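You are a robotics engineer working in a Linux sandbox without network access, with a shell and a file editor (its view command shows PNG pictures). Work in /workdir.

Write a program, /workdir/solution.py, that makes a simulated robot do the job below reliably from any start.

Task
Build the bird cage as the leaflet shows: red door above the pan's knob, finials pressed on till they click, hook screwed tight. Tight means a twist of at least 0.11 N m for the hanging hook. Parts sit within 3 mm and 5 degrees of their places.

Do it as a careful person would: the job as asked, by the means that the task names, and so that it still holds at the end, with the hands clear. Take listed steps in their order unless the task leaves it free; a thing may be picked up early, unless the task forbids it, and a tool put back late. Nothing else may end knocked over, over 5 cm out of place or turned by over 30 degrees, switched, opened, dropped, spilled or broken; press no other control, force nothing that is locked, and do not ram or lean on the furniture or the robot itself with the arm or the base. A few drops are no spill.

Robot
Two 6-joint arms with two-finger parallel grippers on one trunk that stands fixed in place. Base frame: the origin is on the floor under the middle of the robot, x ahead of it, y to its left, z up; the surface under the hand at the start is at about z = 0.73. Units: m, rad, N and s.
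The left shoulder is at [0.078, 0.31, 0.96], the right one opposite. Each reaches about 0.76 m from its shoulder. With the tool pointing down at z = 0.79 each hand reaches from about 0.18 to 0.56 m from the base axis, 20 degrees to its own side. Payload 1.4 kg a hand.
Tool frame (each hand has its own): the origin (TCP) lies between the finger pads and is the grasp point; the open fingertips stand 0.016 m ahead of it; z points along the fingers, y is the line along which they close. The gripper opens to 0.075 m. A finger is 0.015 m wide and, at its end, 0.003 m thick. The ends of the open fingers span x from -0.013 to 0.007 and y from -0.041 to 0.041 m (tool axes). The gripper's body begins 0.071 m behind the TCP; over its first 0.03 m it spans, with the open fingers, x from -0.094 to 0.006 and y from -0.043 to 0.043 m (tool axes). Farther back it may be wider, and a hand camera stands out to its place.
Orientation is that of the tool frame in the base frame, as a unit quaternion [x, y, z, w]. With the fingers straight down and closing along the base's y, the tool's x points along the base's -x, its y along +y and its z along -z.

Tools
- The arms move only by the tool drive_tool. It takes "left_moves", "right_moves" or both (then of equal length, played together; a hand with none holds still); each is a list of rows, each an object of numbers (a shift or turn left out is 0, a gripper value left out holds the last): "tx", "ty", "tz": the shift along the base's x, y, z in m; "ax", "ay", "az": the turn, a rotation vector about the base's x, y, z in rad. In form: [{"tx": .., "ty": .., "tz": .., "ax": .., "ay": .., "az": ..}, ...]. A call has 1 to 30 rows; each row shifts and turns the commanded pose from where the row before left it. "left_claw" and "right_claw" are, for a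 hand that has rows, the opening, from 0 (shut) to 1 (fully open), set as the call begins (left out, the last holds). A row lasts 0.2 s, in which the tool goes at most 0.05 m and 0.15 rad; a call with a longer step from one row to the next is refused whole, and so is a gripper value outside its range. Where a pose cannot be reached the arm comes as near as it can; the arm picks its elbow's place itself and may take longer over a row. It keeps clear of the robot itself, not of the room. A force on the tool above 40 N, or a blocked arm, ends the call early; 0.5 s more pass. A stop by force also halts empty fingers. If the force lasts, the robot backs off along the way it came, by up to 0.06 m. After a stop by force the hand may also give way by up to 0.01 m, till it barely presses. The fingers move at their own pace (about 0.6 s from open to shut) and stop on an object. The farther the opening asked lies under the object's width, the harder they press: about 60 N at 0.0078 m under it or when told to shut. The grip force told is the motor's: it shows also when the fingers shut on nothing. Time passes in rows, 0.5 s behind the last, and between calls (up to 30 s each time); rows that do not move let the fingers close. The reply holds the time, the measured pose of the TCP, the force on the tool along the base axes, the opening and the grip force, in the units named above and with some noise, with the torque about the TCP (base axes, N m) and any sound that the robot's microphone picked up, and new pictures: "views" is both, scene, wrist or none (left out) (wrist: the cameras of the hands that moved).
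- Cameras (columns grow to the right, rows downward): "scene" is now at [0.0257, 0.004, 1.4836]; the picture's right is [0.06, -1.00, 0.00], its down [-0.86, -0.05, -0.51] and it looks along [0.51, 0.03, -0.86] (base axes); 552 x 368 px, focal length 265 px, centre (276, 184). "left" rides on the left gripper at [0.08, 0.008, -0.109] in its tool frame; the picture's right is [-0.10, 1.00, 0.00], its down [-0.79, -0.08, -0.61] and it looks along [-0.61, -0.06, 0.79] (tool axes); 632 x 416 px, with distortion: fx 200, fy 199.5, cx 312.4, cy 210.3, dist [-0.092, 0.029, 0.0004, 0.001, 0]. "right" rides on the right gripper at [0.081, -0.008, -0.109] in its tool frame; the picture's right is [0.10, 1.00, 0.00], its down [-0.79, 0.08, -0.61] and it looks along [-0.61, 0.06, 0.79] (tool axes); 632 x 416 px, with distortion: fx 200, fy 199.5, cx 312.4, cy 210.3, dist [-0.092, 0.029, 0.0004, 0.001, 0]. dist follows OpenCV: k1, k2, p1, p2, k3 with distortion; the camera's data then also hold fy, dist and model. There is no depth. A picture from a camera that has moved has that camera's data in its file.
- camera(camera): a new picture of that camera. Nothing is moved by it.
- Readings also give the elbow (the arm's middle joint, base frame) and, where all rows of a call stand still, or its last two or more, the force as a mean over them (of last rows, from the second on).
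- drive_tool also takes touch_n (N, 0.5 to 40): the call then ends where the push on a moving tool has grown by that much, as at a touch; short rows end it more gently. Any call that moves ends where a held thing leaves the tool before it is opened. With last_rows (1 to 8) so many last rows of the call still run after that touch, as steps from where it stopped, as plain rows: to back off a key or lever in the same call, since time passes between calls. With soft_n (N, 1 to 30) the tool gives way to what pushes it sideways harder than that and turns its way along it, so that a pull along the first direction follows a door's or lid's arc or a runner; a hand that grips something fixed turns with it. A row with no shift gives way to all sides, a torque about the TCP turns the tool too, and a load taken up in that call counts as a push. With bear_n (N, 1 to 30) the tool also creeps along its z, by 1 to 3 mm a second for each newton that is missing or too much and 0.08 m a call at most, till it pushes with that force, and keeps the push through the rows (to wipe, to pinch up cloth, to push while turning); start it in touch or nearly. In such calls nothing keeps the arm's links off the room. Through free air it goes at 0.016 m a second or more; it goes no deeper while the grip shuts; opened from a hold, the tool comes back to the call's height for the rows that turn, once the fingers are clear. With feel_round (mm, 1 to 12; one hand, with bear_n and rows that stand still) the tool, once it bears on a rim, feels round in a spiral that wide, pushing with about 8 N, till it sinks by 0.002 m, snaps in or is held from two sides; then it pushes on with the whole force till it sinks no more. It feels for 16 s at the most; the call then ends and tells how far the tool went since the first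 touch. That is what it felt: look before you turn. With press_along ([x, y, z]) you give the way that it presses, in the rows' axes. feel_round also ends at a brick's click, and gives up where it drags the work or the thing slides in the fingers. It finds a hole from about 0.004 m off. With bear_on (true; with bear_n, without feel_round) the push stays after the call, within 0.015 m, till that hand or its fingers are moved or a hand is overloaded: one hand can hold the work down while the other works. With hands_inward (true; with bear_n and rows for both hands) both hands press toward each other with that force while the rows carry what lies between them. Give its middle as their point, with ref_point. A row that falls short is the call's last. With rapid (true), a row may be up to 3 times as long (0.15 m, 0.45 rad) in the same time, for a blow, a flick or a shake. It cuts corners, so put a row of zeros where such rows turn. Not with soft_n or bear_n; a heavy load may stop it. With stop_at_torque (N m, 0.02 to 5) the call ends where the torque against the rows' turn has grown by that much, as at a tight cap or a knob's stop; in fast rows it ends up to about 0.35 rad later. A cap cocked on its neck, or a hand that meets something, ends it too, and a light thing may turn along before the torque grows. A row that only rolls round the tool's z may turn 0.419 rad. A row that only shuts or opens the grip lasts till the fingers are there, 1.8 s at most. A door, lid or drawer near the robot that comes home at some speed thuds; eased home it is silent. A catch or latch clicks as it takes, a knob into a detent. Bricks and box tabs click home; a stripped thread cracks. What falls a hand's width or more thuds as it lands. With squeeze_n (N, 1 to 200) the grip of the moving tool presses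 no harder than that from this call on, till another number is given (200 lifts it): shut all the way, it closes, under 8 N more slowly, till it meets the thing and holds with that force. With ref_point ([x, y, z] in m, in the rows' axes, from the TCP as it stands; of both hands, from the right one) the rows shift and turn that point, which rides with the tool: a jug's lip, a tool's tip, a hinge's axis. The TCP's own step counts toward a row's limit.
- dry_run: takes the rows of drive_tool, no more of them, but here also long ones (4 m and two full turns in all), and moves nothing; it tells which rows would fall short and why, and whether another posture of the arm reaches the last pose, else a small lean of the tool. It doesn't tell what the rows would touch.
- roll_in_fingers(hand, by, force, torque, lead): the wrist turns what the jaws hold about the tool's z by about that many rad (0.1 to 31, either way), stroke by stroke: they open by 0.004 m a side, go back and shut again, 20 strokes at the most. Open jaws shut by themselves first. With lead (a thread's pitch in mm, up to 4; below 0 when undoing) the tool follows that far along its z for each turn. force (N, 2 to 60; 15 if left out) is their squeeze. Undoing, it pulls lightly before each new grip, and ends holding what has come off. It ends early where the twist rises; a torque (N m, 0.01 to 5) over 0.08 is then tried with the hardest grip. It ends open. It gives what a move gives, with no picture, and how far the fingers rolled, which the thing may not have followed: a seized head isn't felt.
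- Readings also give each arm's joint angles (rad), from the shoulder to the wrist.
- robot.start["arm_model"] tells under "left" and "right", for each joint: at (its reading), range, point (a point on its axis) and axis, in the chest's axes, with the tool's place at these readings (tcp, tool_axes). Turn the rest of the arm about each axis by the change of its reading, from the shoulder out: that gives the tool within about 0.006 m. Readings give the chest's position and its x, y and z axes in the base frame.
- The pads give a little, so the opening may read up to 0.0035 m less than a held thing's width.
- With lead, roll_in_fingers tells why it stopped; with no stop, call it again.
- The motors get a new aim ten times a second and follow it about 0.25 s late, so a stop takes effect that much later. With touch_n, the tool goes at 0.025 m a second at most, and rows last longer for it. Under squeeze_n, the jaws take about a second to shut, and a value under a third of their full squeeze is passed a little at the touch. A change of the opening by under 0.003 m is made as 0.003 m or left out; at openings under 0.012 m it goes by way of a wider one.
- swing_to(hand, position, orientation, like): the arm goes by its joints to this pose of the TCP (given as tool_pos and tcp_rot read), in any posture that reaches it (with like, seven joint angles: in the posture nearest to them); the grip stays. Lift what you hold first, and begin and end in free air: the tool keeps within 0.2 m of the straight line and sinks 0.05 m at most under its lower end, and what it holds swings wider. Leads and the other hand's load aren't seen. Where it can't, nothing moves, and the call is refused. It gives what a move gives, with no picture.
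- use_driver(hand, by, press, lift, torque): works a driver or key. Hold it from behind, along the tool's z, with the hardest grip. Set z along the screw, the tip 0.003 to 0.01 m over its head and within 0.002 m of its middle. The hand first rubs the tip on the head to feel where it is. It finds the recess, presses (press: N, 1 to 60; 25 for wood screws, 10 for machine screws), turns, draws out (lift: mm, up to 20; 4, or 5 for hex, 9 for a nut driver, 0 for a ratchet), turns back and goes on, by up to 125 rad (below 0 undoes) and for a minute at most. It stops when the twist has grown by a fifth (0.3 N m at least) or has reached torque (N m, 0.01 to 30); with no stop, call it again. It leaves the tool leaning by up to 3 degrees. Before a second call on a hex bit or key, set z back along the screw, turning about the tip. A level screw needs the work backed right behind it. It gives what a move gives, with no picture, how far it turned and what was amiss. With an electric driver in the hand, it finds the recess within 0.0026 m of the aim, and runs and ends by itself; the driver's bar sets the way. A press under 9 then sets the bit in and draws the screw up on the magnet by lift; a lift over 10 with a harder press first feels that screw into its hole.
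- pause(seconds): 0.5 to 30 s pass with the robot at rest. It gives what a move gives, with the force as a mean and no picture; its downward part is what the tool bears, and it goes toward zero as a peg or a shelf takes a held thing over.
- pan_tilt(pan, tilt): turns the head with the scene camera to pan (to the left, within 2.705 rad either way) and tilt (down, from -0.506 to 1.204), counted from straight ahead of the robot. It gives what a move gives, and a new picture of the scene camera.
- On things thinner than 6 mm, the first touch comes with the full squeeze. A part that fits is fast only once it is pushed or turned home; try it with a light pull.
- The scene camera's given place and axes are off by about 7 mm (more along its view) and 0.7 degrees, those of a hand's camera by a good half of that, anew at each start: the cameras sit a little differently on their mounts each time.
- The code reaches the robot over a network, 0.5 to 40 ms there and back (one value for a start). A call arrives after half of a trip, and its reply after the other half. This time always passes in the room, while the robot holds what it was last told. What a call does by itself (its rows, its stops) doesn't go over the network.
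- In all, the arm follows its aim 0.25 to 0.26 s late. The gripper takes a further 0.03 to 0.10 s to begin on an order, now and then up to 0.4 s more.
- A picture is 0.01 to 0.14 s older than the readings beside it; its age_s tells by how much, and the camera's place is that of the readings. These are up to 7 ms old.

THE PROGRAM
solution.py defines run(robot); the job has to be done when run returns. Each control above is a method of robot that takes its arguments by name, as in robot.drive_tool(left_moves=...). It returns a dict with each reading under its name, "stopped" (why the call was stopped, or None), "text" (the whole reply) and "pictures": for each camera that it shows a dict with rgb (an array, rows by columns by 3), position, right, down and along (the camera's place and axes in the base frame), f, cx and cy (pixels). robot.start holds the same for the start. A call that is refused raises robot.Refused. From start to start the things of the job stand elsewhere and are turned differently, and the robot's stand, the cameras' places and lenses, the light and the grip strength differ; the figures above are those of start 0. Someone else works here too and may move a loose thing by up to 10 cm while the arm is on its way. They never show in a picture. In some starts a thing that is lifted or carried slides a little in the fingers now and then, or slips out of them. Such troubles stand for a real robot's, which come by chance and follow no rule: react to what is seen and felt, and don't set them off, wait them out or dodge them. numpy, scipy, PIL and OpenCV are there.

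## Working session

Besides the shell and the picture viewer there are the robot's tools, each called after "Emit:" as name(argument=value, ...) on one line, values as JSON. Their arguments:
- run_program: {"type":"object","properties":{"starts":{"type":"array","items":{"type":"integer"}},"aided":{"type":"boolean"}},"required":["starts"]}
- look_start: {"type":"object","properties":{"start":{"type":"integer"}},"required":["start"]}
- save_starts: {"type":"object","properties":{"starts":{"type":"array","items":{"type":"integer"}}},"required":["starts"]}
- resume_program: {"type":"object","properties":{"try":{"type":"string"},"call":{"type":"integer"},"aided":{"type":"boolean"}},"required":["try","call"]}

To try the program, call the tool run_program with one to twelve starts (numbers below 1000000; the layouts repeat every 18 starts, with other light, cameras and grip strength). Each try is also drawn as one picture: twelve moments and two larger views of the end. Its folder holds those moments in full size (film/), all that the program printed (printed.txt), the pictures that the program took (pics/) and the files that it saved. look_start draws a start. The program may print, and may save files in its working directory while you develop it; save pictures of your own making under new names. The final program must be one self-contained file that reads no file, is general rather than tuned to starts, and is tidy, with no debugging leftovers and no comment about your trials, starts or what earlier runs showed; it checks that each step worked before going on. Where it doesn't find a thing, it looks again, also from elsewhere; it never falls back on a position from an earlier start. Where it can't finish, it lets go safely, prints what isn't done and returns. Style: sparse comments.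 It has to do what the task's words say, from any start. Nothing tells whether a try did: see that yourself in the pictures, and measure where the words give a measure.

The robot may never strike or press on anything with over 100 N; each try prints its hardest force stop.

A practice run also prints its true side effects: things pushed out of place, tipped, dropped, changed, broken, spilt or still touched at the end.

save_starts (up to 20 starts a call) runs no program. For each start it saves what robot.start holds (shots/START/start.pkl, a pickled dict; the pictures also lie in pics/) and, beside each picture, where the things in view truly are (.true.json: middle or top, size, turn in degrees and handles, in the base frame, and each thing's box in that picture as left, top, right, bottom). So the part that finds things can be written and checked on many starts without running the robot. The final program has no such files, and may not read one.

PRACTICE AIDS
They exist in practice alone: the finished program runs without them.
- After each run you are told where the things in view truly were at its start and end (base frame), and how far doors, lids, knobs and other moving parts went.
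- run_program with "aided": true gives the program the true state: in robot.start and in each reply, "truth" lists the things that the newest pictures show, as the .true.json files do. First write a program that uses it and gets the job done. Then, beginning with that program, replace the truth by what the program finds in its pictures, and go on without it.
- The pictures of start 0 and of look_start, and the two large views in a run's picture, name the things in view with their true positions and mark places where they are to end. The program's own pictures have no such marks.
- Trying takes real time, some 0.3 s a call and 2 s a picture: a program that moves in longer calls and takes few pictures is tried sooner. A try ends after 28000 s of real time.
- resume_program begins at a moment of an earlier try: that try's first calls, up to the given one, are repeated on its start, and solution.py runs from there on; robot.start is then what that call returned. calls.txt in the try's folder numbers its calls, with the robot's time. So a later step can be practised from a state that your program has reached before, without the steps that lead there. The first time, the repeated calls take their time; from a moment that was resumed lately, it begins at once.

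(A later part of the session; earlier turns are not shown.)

```bash
cd /workdir && cat src/h_hand.py src/i_grip.py
```

```text
# ---------------------------------------------------------------- moving a hand

ROW_KEYS = ('tx', 'ty', 'tz', 'ax', 'ay', 'az')
DEADBAND = np.array([2.6, 4.7, 3.8, 2.7, 4.0, 3.0]) * 1e-3


class Trouble(Exception):
    """A step has not worked."""


def row(shift=(0, 0, 0), turn=(0, 0, 0)):
    return dict(zip(ROW_KEYS, map(float, np.r_[shift, turn])))


def row_between(A, B):
    return row(B[:3, 3] - A[:3, 3], rotvec(B[:3, :3] @ A[:3, :3].T))


def steps_between(A, B, step, turn):
    return 1 + int(max(np.linalg.norm(B[:3, 3] - A[:3, 3]) / step, np.linalg.norm(rotvec(B[:3, :3] @ A[:3, :3].T)) / turn))


class Rig:
    """The robot and the world as it is known."""

    def __init__(self, robot):
        self.robot, self.world = robot, World(robot.start)
        self.reply, self.heard = robot.start, ''

    def call(self, name, **arguments):
        try:
            self.reply = getattr(self.robot, name)(**arguments)
        except self.robot.Refused as refusal:
            raise Trouble(f'{name} was refused: {refusal}')
        self.heard += self.reply['text']
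        for side, arm in self.world.arms.items():
            if side + '_joint angles' in self.reply:
                arm.read(self.reply)
        return self.reply

    def picture(self, camera):
        return Picture(camera, self.call('camera', camera=camera)['pictures'][camera])


class Hand:
    def __init__(self, rig, side):
        self.rig, self.side, self.world = rig, side, rig.world
        self.arm = self.world.arms[side]
        self.goal, self.lead, self.strain = self.arm.q.copy(), np.zeros(6), np.zeros(6)
        self.force, self.torque = np.zeros((2, 3))
        self.picture = self.held = self.choice = None
        self.grip_width = 0.0

    @property
    def pose(self):
        return self.arm.pose

    @property
    def aimed(self):
        return self.arm.chain.tool(self.arm.true_joints(self.goal))

    def drive(self, rows, width=None, **options):
        """Plays rows; True if they ran to their end."""
        if width is not None:
            options[self.side + '_claw'] = float(np.clip(width / OPEN_WIDTH, 0, 1))
        for k in range(0, len(rows), 30):
            reply = self.rig.call('drive_tool', **{self.side + '_moves': rows[k:k + 30]}, views='none', **options)
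            self.force, self.torque = (np.array(reply[self.side + key]) for key in ('_force', '_torque'))
            if self.held and self.arm.width < min(self.grip_width, self.choice.grips.width) - 0.003:
                self.lose()
            if 'would meet' in reply['text']:
                self.goal, self.world.berth = self.arm.q.copy(), self.world.berth + 0.012
                raise Trouble(f'the {self.side} arm came too near the robot')
            if reply['stopped'] or 'out of reach' in reply['text']:
                return False
        return True

    def shut(self, squeeze=200):
        self.drive([row()], width=0, squeeze_n=squeeze)
        self.grip_width = self.arm.width

    def open(self, width):
        self.held, self.arm.load = None, 0.0
        self.drive([row()], width=width)

    def lose(self):
        thing, self.held, self.arm.load = self.held, None, 0.0
        self.goal, self.strain = self.arm.q.copy(), np.zeros(6)
        self.world.attach(thing, self.world.table)
        thing.astray = True
        raise Trouble(f'the {thing.kind.name} slipped out')

    def follow(self, Q, pauses=(), trust=1.0, push=None, **options):
        """Goes through postures, each a row apart. The command leads each joint by its friction.

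        'trust' is the share of the remaining error that is put down to the arm and not to a touch.
        'push' are joint torques to build up on the way."""
        goal, lead, command, rows = self.goal, self.lead, self.goal + self.lead + self.strain, []
        strain = np.zeros(6) if push is None else push / STIFFNESS
        Q = list(Q) + [Q[-1]] * int(np.abs(strain - self.strain).max() / 0.03 + 1 - len(Q))
        for k, (q, bent) in enumerate(zip(Q, np.linspace(self.strain, strain, len(Q) + 1)[1:])):
            goal, lead = q, np.clip(lead + 4 * (q - goal), -DEADBAND, DEADBAND)
            before, command = command, goal + lead + bent
            rows += [row_between(*self.arm.chain.tool([before, command]))] + [row()] * (k in pauses)
        done = self.drive(rows + [row()], **options)
        self.goal, self.lead, self.strain = goal + (trust if done else 1) * (self.arm.q - goal), lead, strain * done
        return done

    def go(self, goal, width=None, skip=()):
        """Travels to a posture along a clear path."""
        space = Space(self.world, self.arm, max(self.arm.width, width or 0), skip)
        corners = space.path(self.arm.q, goal) if joint_room(goal) > 0 else None
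        if corners is None:
            raise Trouble(f'no clear way for the {self.side} hand')
        Q, pauses = [], []
        for a, b in zip([self.goal] + corners, corners):
            fine = self.arm.chain.tool(np.linspace(a, b, 9))
            count = max(np.abs(b - a).max() / 0.16, np.linalg.norm(np.diff(fine[:, :3, 3], axis=0), axis=1).max() * 8 / 0.036,
                        max(np.linalg.norm(rotvec(A[:3, :3].T @ B[:3, :3])) for A, B in zip(fine, fine[1:])) * 8 / 0.12)
            Q += list(np.linspace(a, b, int(count) + 2)[1:])
            pauses.append(len(Q) - 1)
        if not self.follow(Q, pauses, width=width):
            raise Trouble(f'the {self.side} hand was stopped on its way')

    def travel(self, T, **options):
        self.go(self.arm.aim(T), **options)

    def line(self, *goals, step=0.015, turn=0.08, force=None, point=(0, 0, 0), trust=0.4, **options):
        """Moves the tool on straight lines through some poses, and ends pushing with a force at a point of it."""
        Q = []
        for A, B in zip((self.aimed,) + goals, goals):
            count = steps_between(A, B, step, min(turn, 10 * step))
            Q += [self.arm.aim(between(A, B, (k + 1) / count)) for k in range(count)]
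        if joint_room(np.array(Q)).min() < -0.005:
            raise Trouble(f'out of reach for the {self.side} hand')
        if force is None:
            return self.follow(Q, trust=trust, **options)
        return self.follow(Q, trust=0, push=self.arm.chain.torques(Q[-1], force, point), **options)

    def look(self, *watch):
        self.picture = self.rig.picture(self.side)
        self.world.see(self.picture, watch)


# ---------------------------------------------------------------- ways to hold each part

class Grips:
    """Tool poses in a part's frame. Sizes in mm: the fingertips go one of the 'depths' below the spot between the pads."""

    def __init__(self, kind, spots, tilts, best_tilt, depths, width, lift, entry, gap=8, squeeze=200, flat=True):
        self.width, self.opening = width * MM, (width + 2 * gap) * MM
        self.lift, self.entry, self.squeeze, self.flat = lift * MM, entry * MM, squeeze, flat
        balls, found = hand_balls(self.opening), []
        for spot, azimuths in spots:
            for azimuth, tilt, depth in product(azimuths, tilts, np.atleast_1d(depths)):
                s, c = np.sin(np.radians(tilt)), np.cos(np.radians(tilt))
                bite = (depth - 5.2 * abs(s)) / (c + 0.37 * abs(s))
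                frame = at(*spot, azimuth)
                G = frame @ pose(ry(-tilt) @ DOWN) @ at(0.37 * bite - 1, 0, bite - 16)
                away = unit(UP - G[:3, 2])
                if all((kind.distance(apply(G, balls[:, :3]) + d * away) - balls[:, 3]).min() > 0.0004 for d in (0, 0.02, 0.04)):
                    found.append((G, frame, away, 0.003 * abs(tilt - best_tilt) + 0.01 * (np.max(depths) - depth) + 0.001 * np.hypot(*spot[:2])))
        self.poses, self.frames, self.aways, self.costs = (np.array(a) for a in zip(*found))


def make_grips():
    around, ends, square = range(0, 360, 15), (0, 180), (0, 90, 180, 270)
    panel = dict(tilts=(15, 25, 35, 45, 55, 65), best_tilt=35, depths=(15, 23), width=5.8, lift=36, entry=125.5, gap=9)
    grips = {
        BASE: Grips(BASE, [((90 * s, y, 43), (90, 270)) for s in SIGNS for y in (-40, 0, 40)] + [((0, 71 * s, 36), ends) for s in SIGNS],
                    (0, 15, 30, 45, 55), 30, 5, 25, 0, 0),
        PAN: Grips(PAN, [((x, -72.5, 13.4), ends) for x in (-45, -30, 30, 45)], (0, 10, 20, 30, 40, 50), 20, 8, 5.5, 45, 0, gap=7),
        GRATE: Grips(GRATE, [((40 * s, 0, 12.5), around) for s in SIGNS], (0, 15, 30, 45), 20, 5, 41.4, 45, 10.6, gap=7, flat=False),
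        CUP: Grips(CUP, [((0, 0, 27), around)], (0, 15, 30, 45), 25, 12, 36, 45, 9, gap=7, squeeze=14, flat=False),
        POST: Grips(POST, [((0, 0, z), square) for z in (130, 150)], (20, 30, 40, 50, 60), 45, 16, 21.4, 48, 31.5, gap=7),
        PERCH: Grips(PERCH, [((x, 0, 0), ends) for x in (-20, 0, 20)], (10, 15, 20, 30, 40), 15, 7.5, 9.8, 40, 52, gap=7),
        ROOF: Grips(ROOF, [((0, 0, 42), around)], (0, 15, 30, 45), 25, 8, 27.8, 45, 21.5, flat=False),
        FINIAL: Grips(FINIAL, [((0, 0, 10), around)], (10, 20, 30, 40, 50), 15, 5.5, 17.8, 35, 13.5, gap=7, flat=False),
        HOOK: Grips(HOOK, [((0, 0, 10.5), (0, 180, -15, 15, 165, 195, -30, 30, 150, 210))], (20, 30, 40), 25, 6, 26, 35, 11, gap=10, flat=False),
    }
    for kind in (SHORT, LONG, DOOR):
        stiles = [((s * (kind.high[0] / MM - 5), 0, 100), [90 + 90 * s]) for s in SIGNS]
        grips[kind] = Grips(kind, [((x, 0, 132), ends) for x in (-50, -36, -24, -12, 0, 12, 24, 36, 50)] + stiles, **panel)
    return grips


class Choice:
    """One hand, one grip and one of the equivalent seats."""

    def __init__(self, hand, grips, index, seat, score):
        self.hand, self.grips, self.seat, self.score = hand, grips, seat, score
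        self.pose, self.frame, self.away = grips.poses[index], grips.frames[index], grips.aways[index]

    @cached_property
    def balls(self):
        """Centres and radii of balls that cover the hand as it comes to the part."""
        balls = hand_balls(self.grips.opening)
        return np.concatenate([apply(moved(self.pose, d * self.away), balls[:, :3]) for d in (0, 0.025)]), np.tile(balls[:, 3], 2)

    def leaves_room(self, other):
        (P, r), (Q, s) = self.balls, other.balls
        return (cdist(P, Q) - r[:, None] - s - (0.02 + self.hand.world.berth) * (s > 0)).min() > 0.008

    def has_slid(self, thing):
        return (np.abs(untwist(thing.local @ self.pose)) > spread(5, 5, 5, 5, 5, 5)).any()

    def as_held(self, thing):
        """This grip alone, as the part now sits in it."""
        grips, G = copy(self.grips), inv(thing.local) if self.has_slid(thing) else self.pose
        grips.poses, grips.frames, grips.aways, grips.costs = (np.array([a]) for a in (G, self.frame, self.away, 0))
        return grips


def choices(hand, thing, grips, sources, targets, push=0.0, enough=20):
    """Grips for carrying a part through some poses, the best first.

    'sources' are the poses of the part where it is taken, from its resting place on. 'targets' lists
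    (seat, poses) in the same way for every place it may go to, from the final pose outward.
    A hand that holds the part already is left with its grip."""
    least_room, least_gap = 0.03, 0.0008
    if hand.held is thing and not sources:
        grips, least_room, least_gap = hand.choice.as_held(thing), 0, 1e-5

    def postures(poses):
        T = np.array([X @ grips.poses for X in poses])
        away = grips.aways @ poses[0][:3, :3].T
        return hand.arm.reach(np.r_[T, [moved(T[0], d * away) for d in (0.02, 0.05)]])

    skip = [t for t in hand.world.things if t.rides_on(thing)]
    space = Space(hand.world, hand.arm, grips.opening, skip, pad_points(grips.width), alone=True)
    taking = postures(sources) if sources else None
    leaving = [postures(poses) for _, poses in targets]
    room = np.array([joint_room(np.r_[Q, Q[:1] + hand.arm.chain.torques(Q[:1], -push * UP) / STIFFNESS]).min(0) for Q in leaving])
    if sources:
        room = np.minimum(room, joint_room(taking).min(0))
    rough = np.where(room > least_room, np.minimum(room, 0.25) - grips.costs, -np.inf)
    found, gaps = [], {}
    for target, index in zip(*np.unravel_index(np.argsort(-rough, axis=None), rough.shape)):
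        if len(found) >= enough or not np.isfinite(rough[target, index]):
            break
        if index not in gaps:
            gaps[index] = space.clearance(taking[:, index]).min() if sources else FAR
        if gaps[index] > least_gap:
            both = np.array([gaps[index], space.clearance(leaving[target][:, index]).min()])
            if both.min() > least_gap:
                score = rough[target, index] + 0.15 * np.log(np.minimum(both, 0.012) / 0.012).sum()
                found.append(Choice(hand, grips, index, targets[target][0], score))
    return sorted(found, key=lambda c: -c.score)


def choose(hands, *task, **options):
    return max((c for hand in hands for c in choices(hand, *task, **options)[:1]), key=lambda c: c.score, default=None)


def choose_relay(firsts, seconds, thing):
    """One of the first grips, one of the second and a pose at which a part can change from the one to the other; or None."""
    places = np.array([pose(rz(yaw), (x, y, z - thing.kind.high[2])) for x in (0.3, 0.35, 0.4, 0.45, 0.5) for y in (-0.06, 0, 0.06)
                       for z in (0.9, 1.0, 1.06, 1.12) for yaw in range(0, 360, 15)])
    world, found = thing.world, []

    @cache
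    def postures(c):
        Q = c.hand.arm.reach(np.array([moved(places @ c.pose, d * places[:, :3, :3] @ c.away) for d in (0, 0.025, 0.05)]))
        return Q, joint_room(Q).min(0)

    free = np.array([room_for(apply(X, thing.kind.points[::3]), world.things, thing) > 0.035 for X in places])
    pairs = sorted(product(firsts, seconds), key=lambda pair: -pair[0].score - pair[1].score)
    for a, b in islice((pair for pair in pairs if pair[0].leaves_room(pair[1])), 150):
        room = np.minimum(postures(a)[1], postures(b)[1]) * free
        score = np.minimum(room, 0.25) + a.score + b.score - 0.2 * places[:, 2, 3]
        found += [(score[k], a, b, k) for k in np.argsort(-score)[:60] if room[k] > 0.05]
    for _, a, b, k in sorted(found, key=lambda f: -f[0])[:3000]:
        Qa, Qb, opening = postures(a)[0][:, k], postures(b)[0][:, k], a.grips.opening
        if Space(world, a.hand.arm, opening, [thing], NO_POINTS, alone=True).clearance(Qa[0])[0] > 0.035:
            taking = Space(world, b.hand.arm, opening, [thing], NO_POINTS, alone=True)
            if taking.clearance(Qb).min() > 0.03:
                taking.avoid(a.hand.arm, Qa[0], opening)
                if taking.clearance(Qb).min() > 0.008:
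                    return a, b, places[k]
    return None
```

```bash
cd /workdir && cat src/e_world.py src/f_find.py
```

```text
# ---------------------------------------------------------------- what is known about the scene

TABLE_Z = 0.73


class Thing:
    """A pose relative to a parent; its uncertainty sits in the world's covariance."""

    def __init__(self, world, kind, parent, local, sd):
        self.world, self.kind, self.parent, self.local = world, kind, parent, local
        self.slots = world.enlist(self, sd)
        self.points, self.fit = 0, 0.0
        self.seated = self.astray = self.sought = False
        self.home, self.votes, self.turned = None, {}, 0

    @property
    def pose(self):
        return self.local if self.parent is None else self.parent.pose @ self.local

    @property
    def in_hand(self):
        return isinstance(self.parent, Linkage)

    def jacobian(self):
        J = np.zeros((6, len(self.world.cov))) if self.parent is None else adjoint(inv(self.local)) @ self.parent.jacobian()
        J[:, self.slots] += np.eye(6)
        return J

    def nudge(self, step):
        self.local = self.local @ twist(step)

    def rides_on(self, other):
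        return self is other or (isinstance(self.parent, Thing) and self.parent.rides_on(other)) or self.parent is other


class Linkage:
    """Where a hand truly is: each joint has an unknown offset, gain, sag and a small wandering error."""

    WANDER = 0.003

    def __init__(self, world, start, side):
        self.world, self.side, self.chain = world, side, Chain(start, side)
        sag = (0, 0.002, 0.003, 0.01, 0.01, 0.01)
        self.slots = world.enlist(self, np.r_[np.full(6, 0.035), np.full(6, 0.012), sag, np.full(6, self.WANDER)])
        self.errors = np.zeros((4, 6))
        self.q, self.width = None, OPEN_WIDTH
        self.load = 0.0

    def read(self, reply):
        q = self.chain.joints(reply[self.side + '_joint angles'])
        T = self.chain.tool(q)
        J = T[:3, :3] @ self.chain.jacobian(q)[:3]
        q = q + J.T @ np.linalg.solve(J @ J.T + 0.02 * np.eye(3), reply[self.side + '_tool_pos'] - T[:3, 3])
        if self.q is not None:
            kept = np.exp(-np.linalg.norm(q - self.q) / 1.2)
            wander, cov = self.slots[18:], self.world.cov
            self.errors[3] *= kept
            cov[wander] *= kept
            cov[:, wander] *= kept
            cov[wander, wander] += (1 - kept ** 2) * self.WANDER ** 2
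        self.q, self.width = q, reply[self.side + '_gripper_width']

    def terms(self, q):
        return np.array([np.ones(6), q - (0, 0.4, 1.8, 0.4, 0, 0), self.chain.gravity(q, self.load), np.ones(6)])

    def true_joints(self, q):
        return q + (self.terms(q) * self.errors).sum(0)

    def bias(self, Q):
        """Quick estimate of the errors at many postures."""
        return self.true_joints(self.q) - self.q + (Q - self.q) * self.errors[1]

    def reach(self, T):
        """Readings at which the tool is about at these poses."""
        Q = self.chain.solve(T)
        return Q - self.bias(Q)

    def aim(self, T):
        q = self.reach(T)
        return q + self.chain.solve(T) - self.true_joints(q)

    @property
    def pose(self):
        return self.chain.tool(self.true_joints(self.q))

    def jacobian(self):
        J = np.zeros((6, len(self.world.cov)))
        J[:, self.slots] = np.tile(self.chain.jacobian(self.true_joints(self.q)), 4) * self.terms(self.q).ravel()
        return J

    def nudge(self, step):
        self.errors += step.reshape(4, 6)

    def bodies(self):
        T, points, _ = self.chain.frames(self.true_joints(self.q))
        fingers = [(mesh, T @ shift(0, s * self.width / 2, 0)) for mesh, s in zip(FINGER_MESHES, SIGNS)]
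        links = [(LINK_MESH, pose(Rotation.align_vectors([b - a], [UP])[0].as_matrix(), a)) for a, b in zip(points[1:3], points[2:4])]
        return fingers + [(PALM_MESH, T)] + links


class World:
    """One Kalman filter over the arms, the cameras and the things, fed by edges in the pictures."""

    def __init__(self, start):
        self.cov, self.nodes, self.things, self.fences = np.zeros((0, 0)), [], [], []
        self.berth = 0.0
        self.table = Thing(self, None, None, shift(0, 0, TABLE_Z), spread(0, 0, 4, 0.1, 0.1, 0))
        self.head = Thing(self, None, None, EYE, np.zeros(6))
        self.cameras = {'scene': Thing(self, None, self.head, EYE, spread(5, 5, 8, 0.6, 0.6, 0.6))}
        self.arms = {side: Linkage(self, start, side) for side in ('left', 'right')}
        for side, arm in self.arms.items():
            arm.read(start)
            mount = inv(arm.pose) @ Picture(side, start['pictures'][side]).read
            self.cameras[side] = Thing(self, None, arm, mount, spread(2.5, 2.5, 4.2, 0.4, 0.4, 0.4))

    def enlist(self, node, sd):
        n = len(self.cov)
        self.cov = np.pad(self.cov, (0, len(sd)))
        self.cov[n:, n:] = np.diag(np.square(sd))
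        self.nodes.append(node)
        return np.arange(n, n + len(sd))

    def add(self, kind, parent, local, sd):
        self.things.append(Thing(self, kind, parent, local, sd))
        return self.things[-1]

    def of_kind(self, *kinds):
        return [t for t in self.things if t.kind in kinds]

    def nudge(self, step):
        for node in self.nodes:
            node.nudge(step[node.slots])

    def relative(self, thing, other):
        """Pose of a thing in another's frame, and its Jacobian as a twist in the thing's own frame."""
        M = inv(other.pose) @ thing.pose
        return M, thing.jacobian() - adjoint(inv(M)) @ other.jacobian()

    def attach(self, thing, parent):
        thing.local, J = self.relative(thing, parent)
        thing.parent = parent
        self.cov[thing.slots] = J @ self.cov
        self.cov[:, thing.slots] = self.cov @ J.T

    def reframe(self, thing, change):
        """Gives a thing a new frame, such as one turned round, without changing what is known."""
        A = adjoint(inv(change))
        thing.local = thing.local @ change
        self.cov[thing.slots] = A @ self.cov[thing.slots]
        self.cov[:, thing.slots] = self.cov[:, thing.slots] @ A.T

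    def put(self, thing, parent, local, sd):
        thing.parent, thing.local = parent, local
        self.cov[thing.slots] = self.cov[:, thing.slots] = 0
        self.shake(thing, sd)

    def shake(self, thing, sd, about=EYE):
        root = adjoint(about) * sd
        self.cov[np.ix_(thing.slots, thing.slots)] += root @ root.T

    def measure(self, H, residual, sd):
        K = self.cov @ H.T @ np.linalg.inv(H @ self.cov @ H.T + np.diag(np.square(sd)))
        self.nudge(K @ residual)
        self.cov -= K @ H @ self.cov

    def tie(self, thing, other, wanted, sd, about=EYE):
        """Takes as known, within sd at the frame 'about' on the thing, that it has this pose in the other's frame."""
        M, J = self.relative(thing, other)
        self.measure(adjoint(inv(about)) @ J, untwist(inv(M @ about) @ wanted @ about), sd)

    def doubt(self, thing, other, about=EYE):
        H = adjoint(inv(about)) @ self.relative(thing, other)[1]
        return np.sqrt(np.maximum(np.diag(H @ self.cov @ H.T), 0))

    def camera_pose(self, pic):
        if pic.camera == 'scene':
            self.head.local = pic.read
        return self.cameras[pic.camera].pose

    def bodies(self, pic):
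        """Everything that may show in a picture: the things, then the fingers beside the camera, then the rest."""
        arms = sorted(self.arms.values(), key=lambda arm: arm.side != pic.camera)
        view = inv(self.camera_pose(pic))
        found = [(t.kind.mesh, t.pose) for t in self.things] + arms[0].bodies() + arms[1].bodies()
        return [(mesh, view @ M) for mesh, M in found]

    def outline(self, pic, spacing, only=None):
        """Edge points, and for each body the Jacobian of its twist in the camera's frame."""
        camera, n = self.cameras[pic.camera], len(self.things)
        nodes = self.things + ([] if pic.camera == 'scene' else [camera.parent] * 2)
        wanted = range(len(nodes)) if only is None else [self.things.index(t) for t in only]
        outline = Outline(pic, self.bodies(pic), wanted, spacing)
        outline.usable = (outline.body < n) | outline.step
        shown, outline.slot = np.unique(outline.body, return_inverse=True)
        outline.nodes = [nodes[k] for k in shown]
        view, moved = inv(camera.pose), camera.jacobian()
        outline.frames = [view @ node.pose for node in outline.nodes]
        outline.H = np.array([adjoint(M) @ node.jacobian() - moved for node, M in zip(outline.nodes, outline.frames)])
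        return outline

    def match(self, pic, done, spacing, search):
        """One round of fitting. 'done' is the correction made so far from this picture; the new total is returned."""
        o = self.outline(pic, spacing)
        if len(o.uv) < 20:
            return done, None
        H = o.H.reshape(-1, len(self.cov))
        S = H @ self.cov @ H.T
        for k, M in enumerate(o.frames):
            flaw = adjoint(M) * spread(0.25, 0.25, 0.25, 0.1, 0.1, 0.1)
            S[6 * k:6 * k + 6, 6 * k:6 * k + 6] += flaw @ flaw.T
        root = np.linalg.cholesky(S + 1e-12 * np.eye(len(S)))
        A = np.zeros((len(o.uv), len(S)))
        for k in range(len(o.nodes)):
            A[o.slot == k] = o.gain[o.slot == k] @ root[6 * k:6 * k + 6]
        z = np.linalg.solve(root, H @ done)
        reach = np.percentile(np.linalg.norm(A, axis=1), 90)
        o.scan(np.clip(3 * reach + 3, 6, 60) if search else 6)
        o.offset += (A @ z)[:, None]
        if search and reach > 1.5:
            z = o.search(A, 1000 if reach < 5 else 5000)
        else:
            z = o.settle(A, z, (2.5, 2, 1.5, 1.2, 1))
        gain = self.cov @ np.linalg.solve(root, H).T
        self.nudge(gain @ z - done)
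        weight = o.pull(A @ z, 1.0)[1]
        o.information, o.state_gain = (A.T * weight / 2.0 ** 2) @ A, gain
        o.agreement = o.agree(A @ z)
        return gain @ z, o

    def see(self, pic, watch=()):
        """Updates all poses from a picture. Watched things may have been knocked or may have slipped."""
        done, o = self.match(pic, np.zeros(len(self.cov)), 6, True)
        for thing in watch:
            done = self.follow(pic, thing, done)
        for _ in range(4):
            before = done
            done, o = self.match(pic, done, 3.5, False)
            if o is None or np.abs((o.gain * (o.H @ (done - before))[o.slot]).sum(1)).max() < 2:
                break
        for thing in self.things:
            thing.points, thing.fit = 0, 0.0
        if o is None:
            return
        eye = np.eye(len(o.information))
        self.cov -= o.state_gain @ (eye - np.linalg.inv(eye + o.information)) @ o.state_gain.T
        self.cov = (self.cov + self.cov.T) / 2
        for k, node in enumerate(o.nodes):
            if isinstance(node, Thing):
                node.points, node.fit = (o.slot == k).sum(), o.agreement[o.slot == k].mean()

    def try_out(self, pic, thing, root):
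        """Which of a thing's edge points are found where it is, and which at the best place within a spread; the step to there."""
        o = self.outline(pic, 4, [t for t in self.things if t.rides_on(thing)])
        if len(o.uv) < 25:
            return np.zeros(1), np.zeros(1), np.zeros(6)
        A = o.gain @ adjoint(inv(self.camera_pose(pic)) @ thing.pose) @ root
        o.scan(np.clip(3 * np.linalg.norm(A, axis=1).max(), 6, 40))
        z = o.search(A, 1500)
        return o.agree(0 * A[:, 0]), o.agree(A @ z), root @ z

    def follow(self, pic, thing, done):
        """Tests whether a thing sits markedly better a little way off, and if so moves it there."""
        if thing.in_hand:
            about, sd = pose(None, inv(thing.local)[:3, 3]), spread(2.5, 2.5, 3, 4, 4, 4)
        else:
            about, sd = EYE, spread(6, 6, 1, 0.7, 0.7, 4)
        still, moved, step = self.try_out(pic, thing, adjoint(about) * sd)
        done = done.copy()
        if thing.in_hand and still.mean() < 0.8 and len(still) > 40 and self.follow_slide(pic, thing, moved):
            done[thing.slots] = 0
        elif moved.mean() > still.mean() + 0.08 + 0.8 / np.sqrt(len(moved)):
            self.shake(thing, sd, about)
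            thing.nudge(step)
            done[thing.slots] += step
        return done

    def follow_slide(self, pic, thing, nearby):
        """The same for a held thing that may have sunk and swung a long way between the pads."""
        before, down = thing.local, unit(thing.parent.pose[2, :3] * (-1, 0, -1))
        sd, found = spread(4, 0.7, 4, 0.7, 3.5, 0.7), []
        for drop, swing in product(range(0, 29, 7), range(-16, 17, 8)):
            thing.local = pose(ry(swing), drop * MM * down) @ before
            _, agree, step = self.try_out(pic, thing, adjoint(inv(before)) * sd)
            found.append(((agree - 0.5).sum() - 0.1 * (drop + abs(swing)), agree.mean(), thing.local @ twist(step)))
        votes, share, local = max(found, key=lambda f: f[0])
        change = untwist(local @ inv(before))
        slid = (share > 0.65 and votes > (nearby - 0.5).sum() + 0.7 * np.sqrt(len(nearby))
                and (change[:3] @ down > 0.005 or abs(change[4]) > np.radians(5)))
        if slid: log('slide', thing.kind.name, pic.camera, len(nearby), '%.2f %.1f -> %.2f %.1f' % (nearby.mean(), (nearby - 0.5).sum(), share, votes), mmdeg(change))
        thing.local = local if slid else before
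        if slid:
            self.shake(thing, sd, inv(local))
        return slid


# ---------------------------------------------------------------- finding things on the table

class Pattern:
    """Coloured points on a thing and on what it holds, and points around it where its main colour must end."""

    def __init__(self, members):
        self.members = members
        self.kind = kind = members[0][0]
        rng = np.random.default_rng(0)
        corners = np.concatenate([apply(M, k.mesh.corners) for k, M in self.members])
        low, high = corners.min(0), corners.max(0)
        points, stuffs = [], []
        for azimuth in range(45, 360, 90):
            eye = pose(rz(azimuth) @ rx(170 if kind is RACK else 155)) @ shift(0, 0, -1)
            seen = apply(inv(eye), corners)
            seen = seen[:, :2] / seen[:, 2:]
            xy = rng.uniform(seen.min(0), seen.max(0), (1500, 2))
            depth, _, stuff, _ = cast(xy, [(k.mesh, inv(eye) @ M) for k, M in self.members])
            points.append(apply(eye, np.c_[xy, np.ones(len(xy))] * depth[:, None]))
            stuffs.append(stuff)
        points, stuffs = np.concatenate(points), np.concatenate(stuffs)
        if kind in (CUP, RACK):
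            stuffs[points[:, 2] < high[2] - (0.0005 if kind is CUP else 0.012)] = ANY
        present = [s for s in np.unique(stuffs) if s not in (ANY, SLATE) and (stuffs == s).sum() > 8]
        share = np.sqrt([(stuffs == s).sum() for s in present])
        pick = np.concatenate([rng.choice(np.flatnonzero(stuffs == s), int(n)) for s, n in zip(present, 100 * share / share.sum())])
        main = present[share.argmax()]
        own = points[stuffs == main]
        around = np.c_[rng.uniform(low[:2] - 0.03, high[:2] + 0.03, (2000, 2)), np.zeros(2000)]
        gap = cdist(around[:, :2], own[:1500, :2]).min(1)
        around = around[(gap > 0.008) & (gap < (0.04 if kind is RACK else 0.02))][:50]
        around[:, 2] = np.percentile(own[:, 2], 80)
        order = rng.permutation(len(pick) + len(around))
        self.points = np.r_[points[pick], around][order]
        self.stuff = np.r_[stuffs[pick], np.full(len(around), main)][order]
        self.outside = order >= len(pick)
        self.size = np.linalg.norm(high[:2] - low[:2]) / 2


class Finder:
    def __init__(self, world, pic):
        self.world, self.pic = world, pic
        self.view = inv(world.camera_pose(pic))
        self.ground = world.table.pose
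        scale = pic.f[0] / (1.15 * (world.camera_pose(pic)[2, 3] - TABLE_Z))
        tone = tones(cv2.GaussianBlur(pic.rgb, (0, 0), 0.7))
        light, chroma = np.ascontiguousarray(tone[..., 2]), tone[..., 0] + 1j * tone[..., 1]

        def bump(size):
            side = min(2 * int(size * scale / 2) + 3, 61)
            return cv2.morphologyEx(light, cv2.MORPH_TOPHAT, cv2.getStructuringElement(cv2.MORPH_ELLIPSE, (side, side)))

        grey = np.clip(2 - np.abs(chroma) / 0.15, 0, 1)
        self.maps = np.zeros((len(COLOUR_TABLE),) + light.shape, np.float32)
        for stuff in (WOOD, CANE, BRASS, BEECH):
            pure = complex(*COLOURS[stuff][:2])
            self.maps[stuff] = np.clip(np.abs(chroma) / abs(pure) / 0.4 - 0.3, 0, 1) * np.exp(-(np.angle(chroma / pure) / 0.45) ** 4)
        self.maps[CHINA] = grey * np.clip(bump(0.014) / 0.25 - 0.15, 0, 1)
        self.maps[IVORY] = grey * np.clip(bump(0.035) / 0.4 - 0.4, 0, 1)
        self.maps[STEEL] = grey * np.clip((-tone[..., 0] - tone[..., 1]) / 0.08, 0, 1)
        self.maps[:, [0, -1]] = self.maps[:, :, [0, -1]] = 0

    def hidden(self, bodies):
        mask = np.zeros(self.maps.shape[1:], np.uint8)
        for mesh, M in bodies:
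            quads = apply(self.view @ M, mesh.quads)
            for quad in np.rint(self.pic.project(quads[quads[..., 2].min(1) > 0.01])).astype(np.int32):
                cv2.fillConvexPoly(mask, quad, 1)
        return cv2.dilate(mask, np.ones((3, 3))) > 0

    def colour_score(self, pattern, places, count, maps):
        M = self.view @ self.ground
        P, stuff, outside = pattern.points[:count].astype(np.float32), pattern.stuff[:count], pattern.outside[:count]
        label = np.where(outside, -1, stuff)
        groups = (label[:, None] == np.unique(label)).astype(np.float32)
        scores = []
        for part in np.array_split(places.astype(np.float32), len(places) // 8000 + 1):
            c, s = np.cos(np.radians(part[:, 2:])), np.sin(np.radians(part[:, 2:]))
            Q = np.stack([part[:, :1] + c * P[:, 0] - s * P[:, 1], part[:, 1:2] + s * P[:, 0] + c * P[:, 1], P[:, 2] + 0 * c], -1)
            uv = np.clip(np.rint(self.pic.project(apply(M, Q))), 0, self.pic.size - 1).astype(int)
            value = np.where(outside, 1 - self.maps[stuff, uv[..., 1], uv[..., 0]], maps[stuff, uv[..., 1], uv[..., 0]])
            scores.append(np.exp(np.log(value @ (groups / groups.sum(0)) + 0.03) @ groups.mean(0)))
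        return np.concatenate(scores)

    def candidates(self, pattern, low, high, others, yaws, keep=10):
        """Best places by colour, within a rectangle and clear of the other things."""
        bodies = [(t.kind.mesh, t.pose) for t in others] + [b for arm in self.world.arms.values() for b in arm.bodies()]
        fine = np.where(self.hidden(bodies), np.minimum(self.maps, 0.15), self.maps)
        coarse = np.array([cv2.blur(cv2.dilate(m, np.ones((3, 3))), (3, 3)) for m in fine])
        step = np.clip(pattern.size / 7, 0.003, 0.011)
        grid = np.stack(np.meshgrid(np.arange(low[0], high[0], step), np.arange(low[1], high[1], step), [0]), -1).reshape(-1, 3)
        grid = grid[self.pic.inside(self.pic.project(apply(self.view @ self.ground, grid)))]
        for thing in others:
            local = apply(inv(thing.pose) @ self.ground, grid)[:, :2]
            grid = grid[~((local > thing.kind.low[:2] - 0.008) & (local < thing.kind.high[:2] + 0.008)).all(1)]
        if not len(grid):
            return []
        turns = pattern.kind.turns
        if yaws is None or not turns:
            yaws = np.arange(0, 360 / turns, 10) if turns else [0]
        places = np.concatenate([grid + (0, 0, yaw) for yaw in yaws])
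        places = places[np.argsort(-self.colour_score(pattern, places, 30, coarse))[:8000]]
        rng, jitter = np.random.default_rng(0), np.array([step, step, 10 * (turns > 0)]) / 2
        for scale, count, maps in ((1, 800, coarse), (0.6, 400, fine), (0.3, 400, fine)):
            places = places[np.argsort(-self.colour_score(pattern, places, None, maps))]
            cells = np.unique(np.floor(places / (jitter * 2 + 1e-9)), axis=0, return_index=True)[1]
            places = places[np.sort(cells)[:count]]
            places = np.r_[places, np.repeat(places, 6, 0) + rng.normal(size=(6 * len(places), 3)) * jitter * scale]
        scores, found = self.colour_score(pattern, places, None, fine), []
        while len(found) < keep and scores.max() > 0.3:
            k = scores.argmax()
            found.append((scores[k], self.ground @ pose(rz(places[k, 2]), np.r_[places[k, :2], 0])))
            scores[(np.linalg.norm(places[:, :2] - places[k, :2], axis=1) < 0.015) & (np.abs(wrap(places[:, 2] - places[k, 2])) < 12)] = 0
        return found

    def edge_score(self, members, X, sd=spread(4, 4, 0.5, 0.2, 0.2, 3)):
        """Share of the edges that are found, after settling the pose on them."""
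        share = 0.0
        for scale in (1, 0.4):
            o = Outline(self.pic, [(k.mesh, self.view @ X @ M) for k, M in members], range(len(members)), 2)
            if len(o.uv) < 12:
                return 0.0, X
            A = o.gain @ adjoint(self.view @ X) * sd * scale
            o.scan(np.clip(3 * np.linalg.norm(A, axis=1).max(), 4, 30))
            z = o.search(A, 600)
            share, X = o.agree(A @ z).mean(), X @ twist(z * sd * scale)
        return share, X

    def find(self, pattern, low, high, others, yaws=None):
        """Score and pose of the likeliest place."""
        found = [(0.0, None, 0, 0)]
        for colour, X in self.candidates(pattern, low, high, others, yaws):
            edges, X = self.edge_score(pattern.members, X)
            found.append(((colour + edges) / 2, X, colour, edges))
        return max(found, key=lambda f: f[0])
```

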